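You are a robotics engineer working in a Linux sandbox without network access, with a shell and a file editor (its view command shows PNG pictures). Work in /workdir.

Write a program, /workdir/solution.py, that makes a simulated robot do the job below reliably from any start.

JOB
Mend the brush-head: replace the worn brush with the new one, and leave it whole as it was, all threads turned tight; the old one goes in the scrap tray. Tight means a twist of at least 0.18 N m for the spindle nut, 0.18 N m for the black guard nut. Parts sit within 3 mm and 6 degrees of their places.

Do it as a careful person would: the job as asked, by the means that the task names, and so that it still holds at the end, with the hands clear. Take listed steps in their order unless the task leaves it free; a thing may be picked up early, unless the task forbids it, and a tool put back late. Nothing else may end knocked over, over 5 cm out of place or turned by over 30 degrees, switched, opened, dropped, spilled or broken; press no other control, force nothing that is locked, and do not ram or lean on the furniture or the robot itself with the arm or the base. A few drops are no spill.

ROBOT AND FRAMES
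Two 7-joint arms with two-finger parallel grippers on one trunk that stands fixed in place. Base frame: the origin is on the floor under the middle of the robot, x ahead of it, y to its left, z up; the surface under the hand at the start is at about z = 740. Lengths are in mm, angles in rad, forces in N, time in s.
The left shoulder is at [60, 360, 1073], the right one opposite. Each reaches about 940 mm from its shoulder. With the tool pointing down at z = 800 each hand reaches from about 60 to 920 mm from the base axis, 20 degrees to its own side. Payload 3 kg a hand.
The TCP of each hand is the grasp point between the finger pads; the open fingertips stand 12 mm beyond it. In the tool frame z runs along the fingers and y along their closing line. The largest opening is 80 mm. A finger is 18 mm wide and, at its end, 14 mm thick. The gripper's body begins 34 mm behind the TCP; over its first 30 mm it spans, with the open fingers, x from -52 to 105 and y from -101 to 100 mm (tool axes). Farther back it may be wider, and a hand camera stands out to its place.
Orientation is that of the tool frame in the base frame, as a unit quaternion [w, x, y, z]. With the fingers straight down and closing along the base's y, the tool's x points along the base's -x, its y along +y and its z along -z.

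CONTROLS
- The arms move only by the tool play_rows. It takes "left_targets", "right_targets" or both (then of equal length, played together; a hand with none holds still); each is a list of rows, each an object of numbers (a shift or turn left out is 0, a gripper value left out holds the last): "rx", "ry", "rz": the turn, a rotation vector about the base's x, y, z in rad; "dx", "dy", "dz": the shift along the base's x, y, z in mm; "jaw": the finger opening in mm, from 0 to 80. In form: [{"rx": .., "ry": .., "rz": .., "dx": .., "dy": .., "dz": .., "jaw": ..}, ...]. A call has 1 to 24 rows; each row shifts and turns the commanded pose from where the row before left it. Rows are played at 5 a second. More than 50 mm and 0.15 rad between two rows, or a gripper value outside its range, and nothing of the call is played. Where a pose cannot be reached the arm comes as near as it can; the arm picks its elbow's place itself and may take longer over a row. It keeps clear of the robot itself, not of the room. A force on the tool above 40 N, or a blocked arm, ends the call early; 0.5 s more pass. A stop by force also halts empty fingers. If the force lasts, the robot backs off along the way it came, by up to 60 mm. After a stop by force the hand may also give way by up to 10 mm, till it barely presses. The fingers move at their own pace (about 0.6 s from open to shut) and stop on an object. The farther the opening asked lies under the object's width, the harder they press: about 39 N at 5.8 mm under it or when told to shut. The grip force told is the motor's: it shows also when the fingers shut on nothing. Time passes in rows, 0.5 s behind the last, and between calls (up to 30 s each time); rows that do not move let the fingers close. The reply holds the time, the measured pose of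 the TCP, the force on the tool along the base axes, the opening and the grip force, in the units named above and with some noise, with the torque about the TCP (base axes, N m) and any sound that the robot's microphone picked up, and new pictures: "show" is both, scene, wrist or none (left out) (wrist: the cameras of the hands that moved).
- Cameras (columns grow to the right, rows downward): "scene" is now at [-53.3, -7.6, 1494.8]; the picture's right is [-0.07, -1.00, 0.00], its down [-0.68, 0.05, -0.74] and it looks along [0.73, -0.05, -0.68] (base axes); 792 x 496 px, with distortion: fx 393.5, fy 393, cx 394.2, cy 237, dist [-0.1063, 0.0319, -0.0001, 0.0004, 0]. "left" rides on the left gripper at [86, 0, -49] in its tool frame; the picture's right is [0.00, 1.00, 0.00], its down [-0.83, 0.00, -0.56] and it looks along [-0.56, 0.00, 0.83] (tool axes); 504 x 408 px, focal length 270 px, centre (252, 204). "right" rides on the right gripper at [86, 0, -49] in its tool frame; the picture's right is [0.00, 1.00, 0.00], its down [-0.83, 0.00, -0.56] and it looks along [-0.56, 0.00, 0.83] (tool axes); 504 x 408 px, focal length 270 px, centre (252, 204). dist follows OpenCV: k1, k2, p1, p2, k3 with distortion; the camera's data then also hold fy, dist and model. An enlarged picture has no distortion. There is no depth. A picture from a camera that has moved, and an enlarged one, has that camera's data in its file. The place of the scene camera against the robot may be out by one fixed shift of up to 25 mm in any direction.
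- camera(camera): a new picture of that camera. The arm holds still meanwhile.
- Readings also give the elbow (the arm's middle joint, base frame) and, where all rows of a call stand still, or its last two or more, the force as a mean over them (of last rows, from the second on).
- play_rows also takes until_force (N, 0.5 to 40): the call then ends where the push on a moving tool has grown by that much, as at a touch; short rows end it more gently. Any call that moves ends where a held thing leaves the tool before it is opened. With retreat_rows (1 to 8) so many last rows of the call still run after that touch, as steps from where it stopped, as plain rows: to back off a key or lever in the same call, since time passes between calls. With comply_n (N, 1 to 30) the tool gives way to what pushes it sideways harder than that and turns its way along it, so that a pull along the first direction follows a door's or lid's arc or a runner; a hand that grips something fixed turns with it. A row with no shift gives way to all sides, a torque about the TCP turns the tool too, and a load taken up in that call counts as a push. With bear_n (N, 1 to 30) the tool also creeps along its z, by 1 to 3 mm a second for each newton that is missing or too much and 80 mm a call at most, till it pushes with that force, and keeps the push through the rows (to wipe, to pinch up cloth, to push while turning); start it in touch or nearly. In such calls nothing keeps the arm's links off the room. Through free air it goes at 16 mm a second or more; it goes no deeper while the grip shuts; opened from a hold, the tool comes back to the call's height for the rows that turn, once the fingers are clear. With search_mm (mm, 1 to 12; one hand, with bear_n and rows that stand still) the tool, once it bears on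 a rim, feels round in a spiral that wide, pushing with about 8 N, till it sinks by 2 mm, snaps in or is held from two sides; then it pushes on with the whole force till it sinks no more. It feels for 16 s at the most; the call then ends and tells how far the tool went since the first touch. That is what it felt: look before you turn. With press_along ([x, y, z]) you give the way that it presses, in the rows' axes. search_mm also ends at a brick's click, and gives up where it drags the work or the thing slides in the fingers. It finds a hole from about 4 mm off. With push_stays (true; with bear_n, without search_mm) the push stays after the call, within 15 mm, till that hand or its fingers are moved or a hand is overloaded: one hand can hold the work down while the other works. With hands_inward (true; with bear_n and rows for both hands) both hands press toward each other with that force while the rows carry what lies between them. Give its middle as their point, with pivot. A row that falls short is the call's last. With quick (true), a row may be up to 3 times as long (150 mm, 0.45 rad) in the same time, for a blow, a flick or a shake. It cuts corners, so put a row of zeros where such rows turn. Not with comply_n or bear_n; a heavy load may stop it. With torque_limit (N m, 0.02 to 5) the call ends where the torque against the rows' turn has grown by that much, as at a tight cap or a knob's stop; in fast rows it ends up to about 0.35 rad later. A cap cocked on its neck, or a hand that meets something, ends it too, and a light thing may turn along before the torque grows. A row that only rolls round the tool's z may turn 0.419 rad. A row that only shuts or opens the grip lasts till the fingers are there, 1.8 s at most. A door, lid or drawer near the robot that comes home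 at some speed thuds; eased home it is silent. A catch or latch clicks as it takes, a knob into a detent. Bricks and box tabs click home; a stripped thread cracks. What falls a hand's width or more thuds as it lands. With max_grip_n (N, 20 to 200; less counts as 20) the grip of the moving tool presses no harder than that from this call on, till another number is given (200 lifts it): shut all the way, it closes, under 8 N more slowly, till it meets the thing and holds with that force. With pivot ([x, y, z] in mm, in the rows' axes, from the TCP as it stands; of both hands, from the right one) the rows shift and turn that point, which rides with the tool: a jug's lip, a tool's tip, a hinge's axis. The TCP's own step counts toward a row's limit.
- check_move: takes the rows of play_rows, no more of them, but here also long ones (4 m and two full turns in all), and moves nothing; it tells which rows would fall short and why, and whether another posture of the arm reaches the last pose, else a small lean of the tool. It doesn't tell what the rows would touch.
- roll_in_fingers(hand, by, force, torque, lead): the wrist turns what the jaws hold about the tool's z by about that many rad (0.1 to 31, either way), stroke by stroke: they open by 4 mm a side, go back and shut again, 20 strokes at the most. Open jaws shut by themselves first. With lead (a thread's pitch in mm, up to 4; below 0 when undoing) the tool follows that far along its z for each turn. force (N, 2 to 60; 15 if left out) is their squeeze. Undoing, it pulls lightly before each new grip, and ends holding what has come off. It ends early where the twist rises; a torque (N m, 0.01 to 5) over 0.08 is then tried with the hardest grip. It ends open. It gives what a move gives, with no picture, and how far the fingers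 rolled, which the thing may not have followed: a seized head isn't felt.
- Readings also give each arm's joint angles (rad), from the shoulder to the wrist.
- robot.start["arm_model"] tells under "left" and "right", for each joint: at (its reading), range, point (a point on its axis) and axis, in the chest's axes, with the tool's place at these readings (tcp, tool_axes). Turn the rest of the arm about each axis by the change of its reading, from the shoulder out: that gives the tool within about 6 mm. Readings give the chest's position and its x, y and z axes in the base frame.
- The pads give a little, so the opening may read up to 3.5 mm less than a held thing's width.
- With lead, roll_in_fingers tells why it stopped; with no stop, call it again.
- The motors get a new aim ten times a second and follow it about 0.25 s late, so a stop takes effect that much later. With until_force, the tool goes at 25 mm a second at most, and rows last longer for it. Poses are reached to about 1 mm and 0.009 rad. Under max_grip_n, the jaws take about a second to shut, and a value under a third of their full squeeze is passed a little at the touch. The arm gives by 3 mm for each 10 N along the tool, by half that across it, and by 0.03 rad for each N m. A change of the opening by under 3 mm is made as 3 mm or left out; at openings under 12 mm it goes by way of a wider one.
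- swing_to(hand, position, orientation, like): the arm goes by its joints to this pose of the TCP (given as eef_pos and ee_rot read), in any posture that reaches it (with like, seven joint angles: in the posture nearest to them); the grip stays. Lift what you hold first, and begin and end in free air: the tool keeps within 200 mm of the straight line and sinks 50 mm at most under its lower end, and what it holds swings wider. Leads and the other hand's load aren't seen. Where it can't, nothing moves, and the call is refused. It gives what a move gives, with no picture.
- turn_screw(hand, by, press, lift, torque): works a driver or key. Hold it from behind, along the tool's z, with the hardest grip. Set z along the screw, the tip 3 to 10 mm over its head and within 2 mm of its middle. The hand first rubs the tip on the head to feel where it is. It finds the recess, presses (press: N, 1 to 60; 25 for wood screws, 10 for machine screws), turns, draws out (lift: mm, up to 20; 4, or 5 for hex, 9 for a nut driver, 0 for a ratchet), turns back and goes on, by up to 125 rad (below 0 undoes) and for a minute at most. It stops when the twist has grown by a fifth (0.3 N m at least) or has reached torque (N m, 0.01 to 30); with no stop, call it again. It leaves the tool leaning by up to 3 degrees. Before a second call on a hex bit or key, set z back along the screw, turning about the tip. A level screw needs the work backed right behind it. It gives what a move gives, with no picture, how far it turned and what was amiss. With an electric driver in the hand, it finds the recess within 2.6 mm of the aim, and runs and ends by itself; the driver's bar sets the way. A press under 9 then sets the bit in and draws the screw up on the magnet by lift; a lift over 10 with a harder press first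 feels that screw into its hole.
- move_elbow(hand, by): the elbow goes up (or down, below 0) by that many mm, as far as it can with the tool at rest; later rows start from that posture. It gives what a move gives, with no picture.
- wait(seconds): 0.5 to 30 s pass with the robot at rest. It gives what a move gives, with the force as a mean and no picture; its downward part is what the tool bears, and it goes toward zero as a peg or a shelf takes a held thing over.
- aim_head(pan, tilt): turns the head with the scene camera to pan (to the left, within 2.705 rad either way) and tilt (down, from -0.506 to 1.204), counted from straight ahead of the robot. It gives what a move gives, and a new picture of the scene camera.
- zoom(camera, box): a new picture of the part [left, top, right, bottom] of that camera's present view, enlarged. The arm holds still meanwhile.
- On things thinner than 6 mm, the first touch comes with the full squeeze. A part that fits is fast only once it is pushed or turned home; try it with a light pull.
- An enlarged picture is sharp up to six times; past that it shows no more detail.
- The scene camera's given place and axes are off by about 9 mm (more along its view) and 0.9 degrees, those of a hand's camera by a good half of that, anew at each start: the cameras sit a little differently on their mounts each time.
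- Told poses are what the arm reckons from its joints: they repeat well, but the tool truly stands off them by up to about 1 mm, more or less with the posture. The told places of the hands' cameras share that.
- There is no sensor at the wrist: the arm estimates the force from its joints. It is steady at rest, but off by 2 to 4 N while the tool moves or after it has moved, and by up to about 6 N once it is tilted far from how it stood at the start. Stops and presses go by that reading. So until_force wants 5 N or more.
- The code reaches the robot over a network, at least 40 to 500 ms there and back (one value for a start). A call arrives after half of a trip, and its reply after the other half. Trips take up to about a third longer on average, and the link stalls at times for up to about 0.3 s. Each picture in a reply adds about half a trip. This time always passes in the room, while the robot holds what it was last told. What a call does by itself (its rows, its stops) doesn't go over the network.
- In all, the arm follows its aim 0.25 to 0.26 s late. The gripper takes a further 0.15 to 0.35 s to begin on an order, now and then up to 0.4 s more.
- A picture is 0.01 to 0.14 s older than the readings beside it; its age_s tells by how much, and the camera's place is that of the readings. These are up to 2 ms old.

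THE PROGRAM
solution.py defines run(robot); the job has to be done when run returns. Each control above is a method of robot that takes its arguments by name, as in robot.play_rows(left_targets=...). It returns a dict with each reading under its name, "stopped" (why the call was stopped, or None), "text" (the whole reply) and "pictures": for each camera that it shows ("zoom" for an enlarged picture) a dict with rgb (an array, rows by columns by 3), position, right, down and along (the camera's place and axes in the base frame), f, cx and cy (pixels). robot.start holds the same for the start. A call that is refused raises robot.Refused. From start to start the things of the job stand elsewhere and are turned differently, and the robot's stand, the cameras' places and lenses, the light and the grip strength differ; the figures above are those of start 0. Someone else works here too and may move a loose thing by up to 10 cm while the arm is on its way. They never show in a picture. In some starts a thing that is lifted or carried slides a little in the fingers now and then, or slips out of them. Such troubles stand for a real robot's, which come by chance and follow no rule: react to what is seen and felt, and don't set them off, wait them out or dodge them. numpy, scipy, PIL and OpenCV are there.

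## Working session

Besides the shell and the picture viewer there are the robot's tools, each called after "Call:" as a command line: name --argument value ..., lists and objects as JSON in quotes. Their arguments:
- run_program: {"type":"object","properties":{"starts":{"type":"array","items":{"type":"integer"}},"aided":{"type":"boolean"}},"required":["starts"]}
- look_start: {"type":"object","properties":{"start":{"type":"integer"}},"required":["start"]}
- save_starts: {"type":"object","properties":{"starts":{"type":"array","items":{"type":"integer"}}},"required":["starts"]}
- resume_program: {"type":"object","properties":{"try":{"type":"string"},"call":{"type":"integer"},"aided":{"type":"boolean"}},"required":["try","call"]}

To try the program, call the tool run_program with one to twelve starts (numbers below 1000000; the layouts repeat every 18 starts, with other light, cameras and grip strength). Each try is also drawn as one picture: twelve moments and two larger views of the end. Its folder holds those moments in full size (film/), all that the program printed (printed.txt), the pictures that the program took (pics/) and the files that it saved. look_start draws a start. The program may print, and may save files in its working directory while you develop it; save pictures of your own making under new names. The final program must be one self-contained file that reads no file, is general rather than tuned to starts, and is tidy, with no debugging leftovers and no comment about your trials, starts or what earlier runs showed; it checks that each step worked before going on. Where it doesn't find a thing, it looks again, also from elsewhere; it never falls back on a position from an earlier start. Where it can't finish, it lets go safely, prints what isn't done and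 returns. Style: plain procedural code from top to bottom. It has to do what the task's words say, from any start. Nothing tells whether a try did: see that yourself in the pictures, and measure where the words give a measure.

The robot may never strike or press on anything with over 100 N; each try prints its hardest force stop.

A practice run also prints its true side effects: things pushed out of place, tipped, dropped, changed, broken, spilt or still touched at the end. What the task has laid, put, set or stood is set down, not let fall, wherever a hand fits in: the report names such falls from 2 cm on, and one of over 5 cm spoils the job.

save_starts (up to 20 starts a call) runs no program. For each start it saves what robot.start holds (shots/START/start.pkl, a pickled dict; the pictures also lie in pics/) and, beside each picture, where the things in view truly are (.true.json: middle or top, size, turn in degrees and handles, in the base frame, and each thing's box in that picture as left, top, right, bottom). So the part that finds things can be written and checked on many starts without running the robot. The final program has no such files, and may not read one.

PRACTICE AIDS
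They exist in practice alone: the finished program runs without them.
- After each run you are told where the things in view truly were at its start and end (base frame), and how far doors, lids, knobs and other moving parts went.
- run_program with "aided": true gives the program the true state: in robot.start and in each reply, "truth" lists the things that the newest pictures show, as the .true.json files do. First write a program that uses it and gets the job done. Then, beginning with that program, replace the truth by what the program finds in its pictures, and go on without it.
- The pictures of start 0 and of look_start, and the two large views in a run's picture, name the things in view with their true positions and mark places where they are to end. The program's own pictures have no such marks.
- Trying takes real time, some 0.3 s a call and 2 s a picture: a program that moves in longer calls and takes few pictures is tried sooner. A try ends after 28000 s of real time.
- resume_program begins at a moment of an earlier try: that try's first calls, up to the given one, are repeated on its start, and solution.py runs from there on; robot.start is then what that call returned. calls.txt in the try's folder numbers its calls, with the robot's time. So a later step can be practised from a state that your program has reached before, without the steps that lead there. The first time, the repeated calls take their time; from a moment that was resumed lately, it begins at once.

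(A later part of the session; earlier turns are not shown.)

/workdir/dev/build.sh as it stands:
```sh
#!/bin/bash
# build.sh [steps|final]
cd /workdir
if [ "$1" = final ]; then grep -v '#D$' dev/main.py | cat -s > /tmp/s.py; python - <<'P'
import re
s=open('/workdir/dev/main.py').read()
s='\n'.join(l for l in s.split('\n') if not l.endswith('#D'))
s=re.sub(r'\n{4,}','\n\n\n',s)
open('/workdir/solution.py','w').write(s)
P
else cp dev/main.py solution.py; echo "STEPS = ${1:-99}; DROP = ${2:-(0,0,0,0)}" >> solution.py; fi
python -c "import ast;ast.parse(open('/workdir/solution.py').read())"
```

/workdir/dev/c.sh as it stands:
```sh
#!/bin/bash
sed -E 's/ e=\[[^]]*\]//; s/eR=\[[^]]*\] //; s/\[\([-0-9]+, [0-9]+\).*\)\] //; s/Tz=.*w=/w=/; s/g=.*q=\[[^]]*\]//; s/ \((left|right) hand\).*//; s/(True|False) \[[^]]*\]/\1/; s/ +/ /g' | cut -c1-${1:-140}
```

```bash
cd /workdir; cp dev/main.py dev/main_v3a.py; for r in 415 416 404 410; do echo == $r; grep -E '^# .*(CAL|(spot|in hand|seated) (guard|spacer)|SETBACK|FIT|rescue|none of)' runs/034_start$r/log.txt | sed -E 's/ T\[.*//; s/ +/ /g' | dev/c.sh 130; done
```

```text
== 415
# [22|19] CAL left [5, 3, 4, 3, 3, 3] [762.33 10.51 740.97 0.24] 13.83 [ 0.55 4.27 11.67 -14.96 1.87 -3.93] 0.49 1.0
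# [43|33] CAL right [5, 4, 4, 4, 4, 3] [762.02 10.66 738.97 0.24] 13.77 [-7.81 -1.57 -3.62 -4.03 -1.75 11.3 ] 0.8 2.8
# [62|46] FIT new brush 0.54 [-232.6 51.4 25.9] tilt 0.0 True
# [342|174] spot guard 0.55 [ 0.93 -1.5 0. ] [ 1.68 -279.45 6. ] 103.4
# [534|268] spot spacer 0.74 [-0.66 -0.92 0. ] [ 140.73 -120.86 24. ] 0.0
# [620|307] spot spacer 0.75 [ 0.07 -0.06 0. ] [ 140.88 -120.25 24. ] 0.0
# [627|311] in hand spacer 0.66 [-0. 0.26 0. ] 27.0
# [631|313] in hand spacer 0.6 [-0.26 0.1 0. ] 27.0
# [644|320] seated spacer 0.42 [ 0.61 -1.17 0. ]
# [862|434] spot guard 0.54 [-0.29 0.48 0. ] [ 1.54 -279.72 6. ] 103.4
# [869|438] in hand guard 0.56 [0.72 0.74 0. ] 47.7
# [875|441] in hand guard 0.53 [0.67 0.71 0. ] 47.7
# [885|448] seated guard 0.56 [0.07 0.49 0. ]
== 416
# [24|21] CAL left [5, 3, 4, 3, 3, 4] [625.51 10.07 740. 0.03] 1.63 [-1.08 2.64 11.62 -1.24 5.11 -0.97] 0.4 0.9
# [46|35] CAL right [5, 4, 4, 4, 3, 3] [626.77 9.98 740.85 0.02] 1.42 [-1.21 1.45 -0.88 -4.82 1.74 -2.2 ] 0.5 0.9
# [66|48] FIT new brush 0.6 [-274.2 11.6 25.3] tilt 0.0 True
# [331|174] spot guard 0.53 [-1.09 0.41 0. ] [ -0.44 -281.07 6. ] 91.6
# [513|269] spot spacer 0.75 [-0.01 0.04 0. ] [ 139.96 -120.01 24. ] 0.0
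# [598|312] spot spacer 0.76 [0.1 0.8 0. ] [ 138.53 -119.57 24. ] 0.0
# [606|316] in hand spacer 0.68 [1.66 0.16 0. ] 26.9
# [609|318] in hand spacer 0.6 [1.47 0.24 0. ] 26.9
# [623|325] seated spacer 0.45 [0.91 0.16 0. ]
# [843|449] spot guard 0.53 [0.35 0.36 0. ] [ -0.75 -281.17 6. ] 91.6
# [850|453] in hand guard 0.6 [-0.01 1.2 0. ] 47.8
# [856|456] in hand guard 0.6 [-0.17 1.09 0. ] 47.8
# [867|464] seated guard 0.54 [1.14 0.82 0. ]
== 404
# [24|20] CAL right [4, 3, 4, 3, 3, 4] [630.94 -66.52 739.55 -0.07] -3.88 [ 5.56 -0.09 7.96 -1.57 -0.33 -4.08] 0.39 1.2
# [43|34] CAL left [5, 4, 4, 4, 3, 4] [630.49 -66.91 739.81 -0.06] -3.61 [ -6.54 -4.51 -10.45 5.39 2.18 2.85] 0.26 0.5
# [66|51] FIT new brush 0.61 [-203.1 19.3 25.9] tilt 0.0 True
# [335|182] spot guard 0.64 [-0.45 0.13 0. ] [ -0.1 -280.45 6. ] 85.8
# [507|273] spot spacer 0.73 [-0.73 -0.32 0. ] [ 140.37 -120.71 24. ] 0.0
# [591|315] spot spacer 0.75 [-0.21 0.07 0. ] [ 140.29 -121.02 24. ] 0.0
# [597|319] in hand spacer 0.7 [ 0.65 -0.12 0. ] 27.0
# [601|321] in hand spacer 0.6 [ 0.61 -0.14 0. ] 27.0
# [613|328] seated spacer 0.44 [ 0.96 -1.02 0. ]
# [657|359] FIT flange 0.52 [ 74.6 -208.7 5.9] tilt 1.0 True
# [828|445] spot guard 0.64 [ 0.11 -0.41 0. ] [ 0.33 -280.08 6. ] 85.8
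# [834|449] in hand guard 0.6 [1.06 0.15 0. ] 47.7
# [840|452] in hand guard 0.46 [0.99 0.1 0. ] 47.7
# [849|459] seated guard 0.65 [ 0.07 -0.68 0. ]
== 410
# [18|19] CAL right [5, 3, 4, 3, 3, 4] [652.52 -46.59 740.23 -0.05] -3.03 [ 3.36 -1.88 -2.18 -0.68 2.26 -6.59] 0.56 1.4
# [35|33] CAL left [4, 4, 4, 3, 3, 4] [652.56 -46.03 740.19 -0.05] -3.04 [ 1.4 0.64 0.24 -7.04 -4.33 -0.85] 0.36 0.7
# [55|47] FIT new brush 0.6 [-172. 65.1 25.3] tilt 0.0 True
# [303|175] spot guard 0.59 [0.99 0.05 0. ] [ -0.1 -279.01 6. ] 86.6
# [461|265] spot spacer 0.71 [ 0.08 -0.28 0. ] [ 140.27 -119.91 24. ] 0.0
# [487|280] none of 0
# [510|289] rescue new brush 29.1 30 [-0.86 -0.2 0.01]
# [567|320] spot spacer 0.72 [-0.11 0.33 0. ] [ 140.15 -119.97 24. ] 0.0
# [573|324] in hand spacer 0.68 [-0.63 0.09 0. ] 27.3
# [576|326] in hand spacer 0.57 [-1.02 0.12 0. ] 27.3
# [589|333] seated spacer 0.43 [-0.87 -0.48 0. ]
# [776|434] spot guard 0.59 [0.03 0.02 0. ] [ -0.41 -278.96 6. ] 86.6
# [783|438] in hand guard 0.59 [0.15 0.51 0. ] 47.7
# [786|440] SETBACK the guard slipped out of the fingers
# [799|451] FIT guard 0.31 [ 0.4 -279.1 3.8] tilt 164.0 True
# [814|459] FIT guard 0.63 [ 0.4 -278.5 2.9] tilt 0.0 True
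# [829|465] spot guard 0.58 [0.08 0.35 0. ] [ -0.12 -278.63 6. ] 87.7
# [835|469] in hand guard 0.61 [-0.03 -0.03 0. ] 47.7
# [839|471] in hand guard 0.46 [-0.09 -0.2 0. ] 47.7
# [846|477] seated guard 0.65 [0.33 0.1 0. ]
```

```bash
cd /workdir; dev/build.sh final; awk 'length>120' solution.py; grep -nE 'dbg|#D|S\.log|S\.truth|S\.calls|S\.name|S\.fits|STEPS|DROP|open\(|pickle|truth' solution.py; python -m pyflakes solution.py 2>&1 | head; wc -l solution.py; cp solution.py keep/solution_v3a.py; tail -42 solution.py
```

```text
python3.13: No module named pyflakes
1595 solution.py


def prepare(name):
    """Finds the head, the tray and the part that is to go in."""
    make_safe()
    first = find_head()
    for hand in (first, OTHER[first]):
        calibrate(hand)
    find_tray()
    S.loose[name] = upright(to_base(S.head["left"], (-240, -50, MAT_H)))
    locate(name)


def run(robot):
    S.robot, S.reply, S.random = robot, robot.start, np.random.default_rng(0)
    S.aim, S.head, S.mount, S.tint, S.rig, S.idle_twists = {}, {}, {}, {}, {}, {}
    S.seated = {name: 0.0 for name in PARTS if name != "new brush"}
    S.loose, S.failed, S.held, S.tray = {}, [], None, None
    for hand in SIDE:
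        adopt_pose(hand)
        S.mount[hand], S.tint[hand], S.idle_twists[hand] = np.zeros(6), np.ones(3), []
        camera, axes = corrected(robot.start["pictures"][hand], S.mount[hand]), measured_axes(hand)
        S.rig[hand] = SimpleNamespace(centre=(camera.centre - tcp(hand)) @ axes, axes=axes.T @ camera.axes)
    covers = ["left nut", "right nut", "guard", "spindle nut", "flange", "green brush", "spacer"]
    steps = ([("find the head, the tray and the new brush", prepare, "new brush")]
             + [(f"take off the {name}", take_off, name) for name in covers]
             + [("put the worn brush in the scrap tray", scrap, "worn brush")]
             + [(f"fit the {name}", put_on, name) for name in ["new brush"] + covers[::-1]])
    try:
        while steps:
            persist(*steps[0][1:])
            steps.pop(0)
    except (Setback, robot.Refused) as trouble:
        print(f"Gave up because {trouble}. Not done: " + "; ".join(step[0] for step in steps) + ".")
    for _ in range(3):
        try:
            make_safe()
            break
        except (Setback, robot.Refused) as trouble:
            print(f"The hands are not clear yet: {trouble}.")
    if not steps:
        print("The brush-head is mended.")
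```

Call:
run_program --starts '[500,501,502,503,504,505,506,507,508,509,510,511]'

```text
start 500: the program ran to its end; ended at 1079 s after 607 calls; force stops 0; side effects: none; picture: runs/035_start500/film.png
truly, at the start (base frame, mm): new brush middle [726.0, 122.0, 766.0], turned -169.0 degrees; green brush middle [652.0, -46.0, 840.0], turned -93.0 degrees; steel flange middle [652.0, -46.0, 859.0], turned -93.0 degrees; brush guard middle [652.0, -46.0, 891.0], turned -93.0 degrees; black guard nut middle [656.0, 31.0, 897.0], turned -93.0 degrees; black guard nut middle [648.0, -124.0, 897.0], turned -93.0 degrees; worn brush middle [652.0, -46.0, 800.0], turned -93.0 degrees; scrap tray top [712.0, -330.0, 756.0], turned -93.0 degrees; scrap tray middle [712.0, -330.0, 764.0], turned -93.0 degrees; polisher gearbox middle [652.0, -46.0, 826.0], turned -93.0 degrees; polisher kit board middle [657.0, -47.0, 751.0], turned -93.0 degrees
truly, at the end (base frame, mm): new brush middle [653.0, -47.0, 800.0], turned -179.0 degrees; green brush middle [653.0, -47.0, 840.0], turned -93.0 degrees; steel flange middle [653.0, -47.0, 859.0], turned -3.0 degrees; brush guard middle [653.0, -46.0, 891.0], turned -94.0 degrees; black guard nut middle [657.0, 31.0, 897.0], turned 62.0 degrees; black guard nut middle [649.0, -125.0, 897.0], turned -118.0 degrees; worn brush middle [707.0, -326.0, 770.0], turned -115.0 degrees; scrap tray top [713.0, -330.0, 756.0], turned -93.0 degrees
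Setback: the fingers shut to 0.0 mm, which is not the new brush.
The spindle nut is tight: 0.58 N m after 6.11 turns.
The right nut is tight: 0.51 N m after 6.06 turns.
The left nut is tight: 0.39 N m after 6.05 turns.
The brush-head is mended.

start 501: the program ran to its end; ended at 1099 s after 592 calls; force stops 0; side effects: none; picture: runs/035_start501/film.png
truly, at the start (base frame, mm): new brush middle [820.0, 251.0, 766.0], turned 123.0 degrees; green brush middle [710.0, 29.0, 840.0], turned -97.0 degrees; steel flange middle [710.0, 29.0, 859.0], turned -97.0 degrees; brush guard middle [710.0, 29.0, 891.0], turned -97.0 degrees; black guard nut middle [720.0, 107.0, 897.0], turned -97.0 degrees; black guard nut middle [700.0, -48.0, 897.0], turned -97.0 degrees; worn brush middle [710.0, 29.0, 800.0], turned -97.0 degrees; scrap tray top [750.0, -258.0, 756.0], turned -97.0 degrees; polisher gearbox middle [710.0, 29.0, 826.0], turned -97.0 degrees; polisher kit board middle [715.0, 29.0, 751.0], turned -97.0 degrees
truly, at the end (base frame, mm): new brush middle [709.0, 30.0, 800.0], turned 103.0 degrees; green brush middle [709.0, 29.0, 840.0], turned -97.0 degrees; steel flange middle [709.0, 30.0, 859.0], turned 173.0 degrees; brush guard middle [709.0, 28.0, 891.0], turned -98.0 degrees; black guard nut middle [719.0, 107.0, 897.0], turned 150.0 degrees; black guard nut middle [700.0, -48.0, 897.0], turned -21.0 degrees; worn brush middle [743.0, -253.0, 770.0], turned -109.0 degrees; scrap tray top [750.0, -258.0, 756.0], turned -97.0 degrees
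The spindle nut is tight: 0.46 N m after 6.06 turns.
Setback: the guard slipped out of the fingers.
The right nut is tight: 0.41 N m after 6.04 turns.
The left nut is tight: 0.44 N m after 6.05 turns.
The brush-head is mended.

start 502: the program ran to its end; ended at 1061 s after 557 calls; force stops 0; side effects: none; picture: runs/035_start502/film.png
truly, at the start (base frame, mm): new brush middle [755.0, 279.0, 766.0], turned -123.0 degrees; green brush middle [706.0, -27.0, 840.0], turned -96.0 degrees; steel flange middle [706.0, -27.0, 859.0], turned -96.0 degrees; brush guard middle [706.0, -27.0, 891.0], turned -96.0 degrees; spindle nut middle [706.0, -27.0, 872.0], turned -96.0 degrees; black guard nut middle [714.0, 51.0, 897.0], turned -96.0 degrees; black guard nut middle [698.0, -105.0, 897.0], turned -96.0 degrees; worn brush middle [706.0, -27.0, 800.0], turned -96.0 degrees; scrap tray top [752.0, -313.0, 756.0], turned -96.0 degrees; scrap tray middle [752.0, -313.0, 764.0], turned -96.0 degrees
truly, at the end (base frame, mm): new brush middle [707.0, -28.0, 800.0], turned -145.0 degrees; green brush middle [707.0, -27.0, 840.0], turned -96.0 degrees; steel flange middle [706.0, -28.0, 859.0], turned -6.0 degrees; brush guard middle [707.0, -29.0, 891.0], turned -97.0 degrees; spindle nut middle [707.0, -28.0, 872.0], turned -29.0 degrees; black guard nut middle [715.0, 50.0, 897.0], turned 58.0 degrees; black guard nut middle [699.0, -105.0, 897.0], turned -115.0 degrees; worn brush middle [745.0, -308.0, 770.0], turned -114.0 degrees; scrap tray top [753.0, -313.0, 756.0], turned -96.0 degrees
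The spindle nut is tight: 0.50 N m after 6.09 turns.
The right nut is tight: 0.51 N m after 6.05 turns.
The left nut is tight: 0.49 N m after 6.07 turns.
The brush-head is mended.

start 503: the program ran to its end; ended at 1038 s after 569 calls; force stops 0; side effects: none; picture: runs/035_start503/film.png
truly, at the start (base frame, mm): new brush middle [731.0, 111.0, 766.0], turned 128.0 degrees; green brush middle [651.0, -61.0, 840.0], turned -97.0 degrees; steel flange middle [651.0, -61.0, 859.0], turned -97.0 degrees; brush guard middle [651.0, -61.0, 891.0], turned -97.0 degrees; black guard nut middle [662.0, 16.0, 897.0], turned -97.0 degrees; black guard nut middle [641.0, -138.0, 897.0], turned -97.0 degrees; worn brush middle [651.0, -61.0, 800.0], turned -97.0 degrees; scrap tray top [690.0, -348.0, 756.0], turned -97.0 degrees; scrap tray middle [690.0, -348.0, 764.0], turned -97.0 degrees; polisher gearbox middle [651.0, -61.0, 826.0], turned -97.0 degrees; brush-head leaflet middle [947.0, 144.0, 873.0], turned -98.0 degrees; polisher kit board middle [656.0, -62.0, 751.0], turned -97.0 degrees
truly, at the end (base frame, mm): new brush middle [650.0, -61.0, 800.0], turned 107.0 degrees; green brush middle [650.0, -62.0, 840.0], turned -97.0 degrees; steel flange middle [650.0, -62.0, 859.0], turned -8.0 degrees; brush guard middle [650.0, -60.0, 891.0], turned -98.0 degrees; black guard nut middle [660.0, 16.0, 897.0], turned 53.0 degrees; black guard nut middle [640.0, -138.0, 897.0], turned -21.0 degrees; worn brush middle [683.0, -344.0, 770.0], turned -116.0 degrees; scrap tray top [689.0, -349.0, 756.0], turned -97.0 degrees; scrap tray middle [689.0, -349.0, 764.0], turned -97.0 degrees
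The spindle nut is tight: 0.38 N m after 6.06 turns.
The right nut is tight: 0.39 N m after 6.04 turns.
The left nut is tight: 0.38 N m after 6.07 turns.
The brush-head is mended.

start 504: the program ran to its end; ended at 1129 s after 614 calls; force stops 0; side effects: none; picture: runs/035_start504/film.png
truly, at the start (base frame, mm): new brush middle [684.0, 192.0, 766.0], turned 155.0 degrees; green brush middle [659.0, -37.0, 840.0], turned -93.0 degrees; steel flange middle [659.0, -37.0, 859.0], turned -93.0 degrees; brush guard middle [659.0, -37.0, 891.0], turned -93.0 degrees; spindle nut middle [659.0, -37.0, 872.0], turned -93.0 degrees; black guard nut middle [663.0, 41.0, 897.0], turned -93.0 degrees; black guard nut middle [654.0, -114.0, 897.0], turned -93.0 degrees; worn brush middle [659.0, -37.0, 800.0], turned -93.0 degrees; scrap tray top [718.0, -320.0, 756.0], turned -93.0 degrees; polisher gearbox middle [659.0, -37.0, 826.0], turned -93.0 degrees; scrap tray middle [718.0, -320.0, 764.0], turned -93.0 degrees; polisher kit board middle [664.0, -37.0, 751.0], turned -93.0 degrees; brush-head leaflet middle [932.0, 188.0, 873.0], turned -93.0 degrees
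truly, at the end (base frame, mm): new brush middle [659.0, -36.0, 800.0], turned 145.0 degrees; green brush middle [658.0, -37.0, 840.0], turned -93.0 degrees; steel flange middle [659.0, -36.0, 859.0], turned -7.0 degrees; brush guard middle [659.0, -37.0, 891.0], turned -93.0 degrees; black guard nut middle [663.0, 41.0, 897.0], turned 57.0 degrees; black guard nut middle [654.0, -114.0, 897.0], turned -113.0 degrees; worn brush middle [712.0, -316.0, 770.0], turned -114.0 degrees; scrap tray top [718.0, -320.0, 756.0], turned -93.0 degrees
Setback: the guard slipped out of the fingers.
Setback: the guard slipped out of the fingers.
The spindle nut is tight: 0.43 N m after 6.01 turns.
The right nut is tight: 0.45 N m after 6.05 turns.
The left nut is tight: 0.39 N m after 6.04 turns.
The brush-head is mended.

start 505: the program ran to its end; ended at 1062 s after 562 calls; force stops 0; side effects: none; picture: runs/035_start505/film.png
truly, at the start (base frame, mm): new brush middle [756.0, 250.0, 766.0], turned -7.0 degrees; green brush middle [762.0, 11.0, 840.0], turned -76.0 degrees; steel flange middle [762.0, 11.0, 859.0], turned -76.0 degrees; brush guard middle [762.0, 11.0, 891.0], turned -76.0 degrees; spindle nut middle [762.0, 11.0, 872.0], turned -76.0 degrees; black guard nut middle [743.0, 87.0, 897.0], turned -76.0 degrees; black guard nut middle [780.0, -65.0, 897.0], turned -76.0 degrees; worn brush middle [762.0, 11.0, 800.0], turned -76.0 degrees; scrap tray top [901.0, -243.0, 756.0], turned -76.0 degrees; polisher gearbox middle [762.0, 11.0, 826.0], turned -76.0 degrees; brush-head leaflet middle [964.0, 307.0, 873.0], turned -77.0 degrees; polisher kit board middle [767.0, 12.0, 751.0], turned -76.0 degrees
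truly, at the end (base frame, mm): new brush middle [762.0, 12.0, 800.0], turned -7.0 degrees; green brush middle [762.0, 13.0, 840.0], turned -76.0 degrees; steel flange middle [762.0, 12.0, 859.0], turned -167.0 degrees; brush guard middle [762.0, 12.0, 891.0], turned -77.0 degrees; black guard nut middle [744.0, 88.0, 897.0], turned 60.0 degrees; black guard nut middle [781.0, -64.0, 897.0], turned -111.0 degrees; worn brush middle [897.0, -239.0, 770.0], turned -110.0 degrees; scrap tray top [902.0, -243.0, 756.0], turned -76.0 degrees
The spindle nut is tight: 0.40 N m after 6.06 turns.
The right nut is tight: 0.47 N m after 6.05 turns.
The left nut is tight: 0.50 N m after 6.07 turns.
The brush-head is mended.

start 506: the program ran to its end; ended at 1301 s after 627 calls; force stops 0; side effects: none; picture: runs/035_start506/film.png
truly, at the start (base frame, mm): new brush middle [630.0, 285.0, 766.0], turned 67.0 degrees; green brush middle [626.0, 10.0, 840.0], turned -89.0 degrees; steel flange middle [626.0, 10.0, 859.0], turned -89.0 degrees; brush guard middle [626.0, 10.0, 891.0], turned -89.0 degrees; spindle nut middle [626.0, 10.0, 872.0], turned -89.0 degrees; black guard nut middle [624.0, 88.0, 897.0], turned -89.0 degrees; black guard nut middle [628.0, -68.0, 897.0], turned -89.0 degrees; worn brush middle [626.0, 10.0, 800.0], turned -89.0 degrees; scrap tray top [708.0, -268.0, 756.0], turned -89.0 degrees; scrap tray middle [708.0, -268.0, 764.0], turned -89.0 degrees; polisher gearbox middle [626.0, 10.0, 826.0], turned -89.0 degrees; brush-head leaflet middle [884.0, 262.0, 873.0], turned -89.0 degrees; polisher kit board middle [631.0, 10.0, 751.0], turned -89.0 degrees
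truly, at the end (base frame, mm): new brush middle [628.0, 11.0, 800.0], turned 47.0 degrees; green brush middle [627.0, 11.0, 840.0], turned -88.0 degrees; steel flange middle [627.0, 11.0, 859.0], turned 145.0 degrees; brush guard middle [627.0, 12.0, 891.0], turned -89.0 degrees; spindle nut middle [627.0, 11.0, 872.0], turned -32.0 degrees; black guard nut middle [625.0, 89.0, 897.0], turned 55.0 degrees; black guard nut middle [629.0, -67.0, 897.0], turned -110.0 degrees; worn brush middle [703.0, -261.0, 770.0], turned -110.0 degrees; scrap tray top [709.0, -267.0, 756.0], turned -89.0 degrees
Setback: the flange slipped out of the fingers.
Setback: the spindle nut has shifted in the fingers.
The spindle nut is tight: 0.36 N m after 6.05 turns.
The right nut is tight: 0.40 N m after 6.05 turns.
The left nut is tight: 0.49 N m after 6.08 turns.
The brush-head is mended.

start 507: the program ran to its end; ended at 1553 s after 750 calls; force stops 0; side effects: none; picture: runs/035_start507/film.png
truly, at the start (base frame, mm): new brush middle [728.0, 309.0, 766.0], turned -54.0 degrees; green brush middle [721.0, 73.0, 840.0], turned -77.0 degrees; steel flange middle [721.0, 73.0, 859.0], turned -77.0 degrees; brush guard middle [721.0, 73.0, 891.0], turned -77.0 degrees; spindle nut middle [721.0, 73.0, 872.0], turned -77.0 degrees; black guard nut middle [703.0, 149.0, 897.0], turned -77.0 degrees; black guard nut middle [739.0, -3.0, 897.0], turned -77.0 degrees; worn brush middle [721.0, 73.0, 800.0], turned -77.0 degrees; scrap tray top [859.0, -182.0, 756.0], turned -77.0 degrees; polisher gearbox middle [721.0, 73.0, 826.0], turned -77.0 degrees
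truly, at the end (base frame, mm): new brush middle [721.0, 72.0, 800.0], turned -59.0 degrees; green brush middle [721.0, 71.0, 840.0], turned -76.0 degrees; steel flange middle [721.0, 71.0, 859.0], turned -25.0 degrees; brush guard middle [721.0, 72.0, 891.0], turned -77.0 degrees; black guard nut middle [703.0, 148.0, 897.0], turned 57.0 degrees; black guard nut middle [739.0, -4.0, 897.0], turned -103.0 degrees; worn brush middle [853.0, -180.0, 770.0], turned -105.0 degrees; scrap tray top [859.0, -183.0, 756.0], turned -77.0 degrees
Setback: the left nut slipped out of the fingers.
Setback: the new brush slipped out of the fingers.
Setback: the spindle nut slipped out of the fingers.
The spindle nut is tight: 0.38 N m after 6.10 turns.
Setback: the guard slipped out of the fingers.
The right nut is tight: 0.43 N m after 6.04 turns.
The left nut is tight: 0.50 N m after 6.07 turns.
The brush-head is mended.

start 508: the program ran to its end; ended at 1196 s after 591 calls; force stops 0; side effects: none; picture: runs/035_start508/film.png
truly, at the start (base frame, mm): new brush middle [762.0, 113.0, 766.0], turned 149.0 degrees; green brush middle [691.0, -112.0, 840.0], turned -100.0 degrees; steel flange middle [691.0, -112.0, 859.0], turned -100.0 degrees; brush guard middle [691.0, -112.0, 891.0], turned -100.0 degrees; spindle nut middle [691.0, -112.0, 872.0], turned -100.0 degrees; black guard nut middle [704.0, -35.0, 897.0], turned -100.0 degrees; black guard nut middle [678.0, -189.0, 897.0], turned -100.0 degrees; worn brush middle [691.0, -112.0, 800.0], turned -100.0 degrees; scrap tray top [718.0, -400.0, 756.0], turned -100.0 degrees; polisher gearbox middle [691.0, -112.0, 826.0], turned -100.0 degrees
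truly, at the end (base frame, mm): new brush middle [692.0, -111.0, 800.0], turned 138.0 degrees; green brush middle [692.0, -110.0, 840.0], turned -100.0 degrees; steel flange middle [692.0, -111.0, 859.0], turned -62.0 degrees; brush guard middle [693.0, -111.0, 891.0], turned -100.0 degrees; spindle nut middle [692.0, -111.0, 872.0], turned -30.0 degrees; black guard nut middle [705.0, -34.0, 897.0], turned -33.0 degrees; black guard nut middle [679.0, -188.0, 897.0], turned -130.0 degrees; worn brush middle [712.0, -394.0, 770.0], turned -121.0 degrees; scrap tray top [719.0, -400.0, 756.0], turned -100.0 degrees; scrap tray middle [719.0, -400.0, 764.0], turned -100.0 degrees
The spindle nut is tight: 0.49 N m after 6.05 turns.
The right nut is tight: 0.45 N m after 6.05 turns.
The left nut is tight: 0.38 N m after 6.09 turns.
The brush-head is mended.

start 509: the program ran to its end; ended at 1090 s after 561 calls; force stops 0; side effects: none; picture: runs/035_start509/film.png
truly, at the start (base frame, mm): new brush middle [764.0, 274.0, 766.0], turned -69.0 degrees; green brush middle [663.0, -16.0, 840.0], turned -98.0 degrees; steel flange middle [663.0, -16.0, 859.0], turned -98.0 degrees; brush guard middle [663.0, -16.0, 891.0], turned -98.0 degrees; black guard nut middle [674.0, 61.0, 897.0], turned -98.0 degrees; black guard nut middle [653.0, -93.0, 897.0], turned -98.0 degrees; worn brush middle [663.0, -16.0, 800.0], turned -98.0 degrees; scrap tray top [700.0, -304.0, 756.0], turned -98.0 degrees; scrap tray middle [700.0, -304.0, 764.0], turned -98.0 degrees; polisher gearbox middle [663.0, -16.0, 826.0], turned -98.0 degrees
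truly, at the end (base frame, mm): new brush middle [664.0, -15.0, 800.0], turned -89.0 degrees; green brush middle [664.0, -15.0, 840.0], turned -98.0 degrees; steel flange middle [664.0, -15.0, 859.0], turned -8.0 degrees; brush guard middle [664.0, -16.0, 891.0], turned -98.0 degrees; black guard nut middle [674.0, 62.0, 897.0], turned 67.0 degrees; black guard nut middle [653.0, -93.0, 897.0], turned -26.0 degrees; worn brush middle [695.0, -299.0, 770.0], turned -113.0 degrees; scrap tray top [700.0, -304.0, 756.0], turned -98.0 degrees
The spindle nut is tight: 0.51 N m after 6.09 turns.
The right nut is tight: 0.43 N m after 6.06 turns.
The left nut is tight: 0.42 N m after 6.03 turns.
The brush-head is mended.

start 510: the program ran to its end; ended at 1508 s after 693 calls; force stops 0; side effects: none; picture: runs/035_start510/film.png
truly, at the start (base frame, mm): new brush middle [756.0, 295.0, 766.0], turned -142.0 degrees; green brush middle [686.0, -15.0, 840.0], turned -97.0 degrees; steel flange middle [686.0, -15.0, 859.0], turned -97.0 degrees; brush guard middle [686.0, -15.0, 891.0], turned -97.0 degrees; spindle nut middle [686.0, -15.0, 872.0], turned -97.0 degrees; black guard nut middle [695.0, 62.0, 897.0], turned -97.0 degrees; black guard nut middle [676.0, -93.0, 897.0], turned -97.0 degrees; worn brush middle [686.0, -15.0, 800.0], turned -97.0 degrees; scrap tray top [726.0, -302.0, 756.0], turned -97.0 degrees; polisher gearbox middle [686.0, -15.0, 826.0], turned -97.0 degrees; polisher kit board middle [691.0, -16.0, 751.0], turned -97.0 degrees
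truly, at the end (base frame, mm): new brush middle [692.0, -14.0, 800.0], turned -162.0 degrees; green brush middle [692.0, -14.0, 840.0], turned -96.0 degrees; steel flange middle [692.0, -14.0, 859.0], turned -7.0 degrees; brush guard middle [693.0, -13.0, 891.0], turned -97.0 degrees; spindle nut middle [692.0, -14.0, 872.0], turned -21.0 degrees; black guard nut middle [701.0, 64.0, 897.0], turned 63.0 degrees; black guard nut middle [683.0, -91.0, 897.0], turned 66.0 degrees; worn brush middle [726.0, -297.0, 770.0], turned -113.0 degrees; scrap tray top [732.0, -301.0, 756.0], turned -96.0 degrees
Setback: the guard slipped out of the fingers.
Setback: the guard slipped out of the fingers.
The spindle nut is tight: 0.45 N m after 6.06 turns.
Setback: the right nut has shifted in the fingers.
The right nut is tight: 0.38 N m after 6.06 turns.
Setback: the left nut slipped out of the fingers.
The left nut is tight: 0.43 N m after 6.03 turns.
The brush-head is mended.

start 511: the program ran to its end; ended at 1094 s after 599 calls; force stops 0; side effects: none; picture: runs/035_start511/film.png
truly, at the start (base frame, mm): new brush middle [651.0, 370.0, 766.0], turned -140.0 degrees; green brush middle [625.0, 72.0, 840.0], turned -90.0 degrees; steel flange middle [625.0, 72.0, 859.0], turned -90.0 degrees; brush guard middle [625.0, 72.0, 891.0], turned -90.0 degrees; spindle nut middle [625.0, 72.0, 872.0], turned -90.0 degrees; black guard nut middle [626.0, 150.0, 897.0], turned -90.0 degrees; black guard nut middle [625.0, -6.0, 897.0], turned -90.0 degrees; worn brush middle [625.0, 72.0, 800.0], turned -90.0 degrees; scrap tray top [699.0, -208.0, 756.0], turned -90.0 degrees; scrap tray middle [699.0, -208.0, 764.0], turned -90.0 degrees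; polisher gearbox middle [625.0, 72.0, 826.0], turned -90.0 degrees; polisher kit board middle [630.0, 72.0, 751.0], turned -90.0 degrees
truly, at the end (base frame, mm): new brush middle [627.0, 73.0, 800.0], turned -170.0 degrees; green brush middle [626.0, 72.0, 840.0], turned -90.0 degrees; steel flange middle [626.0, 72.0, 859.0], turned -88.0 degrees; brush guard middle [626.0, 72.0, 891.0], turned -90.0 degrees; spindle nut middle [626.0, 72.0, 872.0], turned 62.0 degrees; black guard nut middle [627.0, 150.0, 897.0], turned 68.0 degrees; black guard nut middle [626.0, -6.0, 897.0], turned -70.0 degrees; worn brush middle [694.0, -205.0, 770.0], turned -104.0 degrees; scrap tray top [700.0, -208.0, 756.0], turned -90.0 degrees
Setback: the flange slipped out of the fingers.
The spindle nut is tight: 0.38 N m after 6.05 turns.
The right nut is tight: 0.40 N m after 6.20 turns.
The left nut is tight: 0.41 N m after 6.05 turns.
The brush-head is mended.
```

```bash
cd /workdir; ls runs/035_start510; cat runs/035_start510/printed.txt; head -5 runs/035_start510/calls.txt
```

```text
calls.txt
film
film.png
pics
printed.txt
solution.py
Setback: the guard slipped out of the fingers.
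Setback: the guard slipped out of the fingers.
The spindle nut is tight: 0.45 N m after 6.06 turns.
Setback: the right nut has shifted in the fingers.
The right nut is tight: 0.38 N m after 6.06 turns.
Setback: the left nut slipped out of the fingers.
The left nut is tight: 0.43 N m after 6.03 turns.
The brush-head is mended.
1 3.1 s play_rows
2 5.4 s play_rows
3 5.8 s camera
4 10.2 s play_rows
5 10.6 s camera
```

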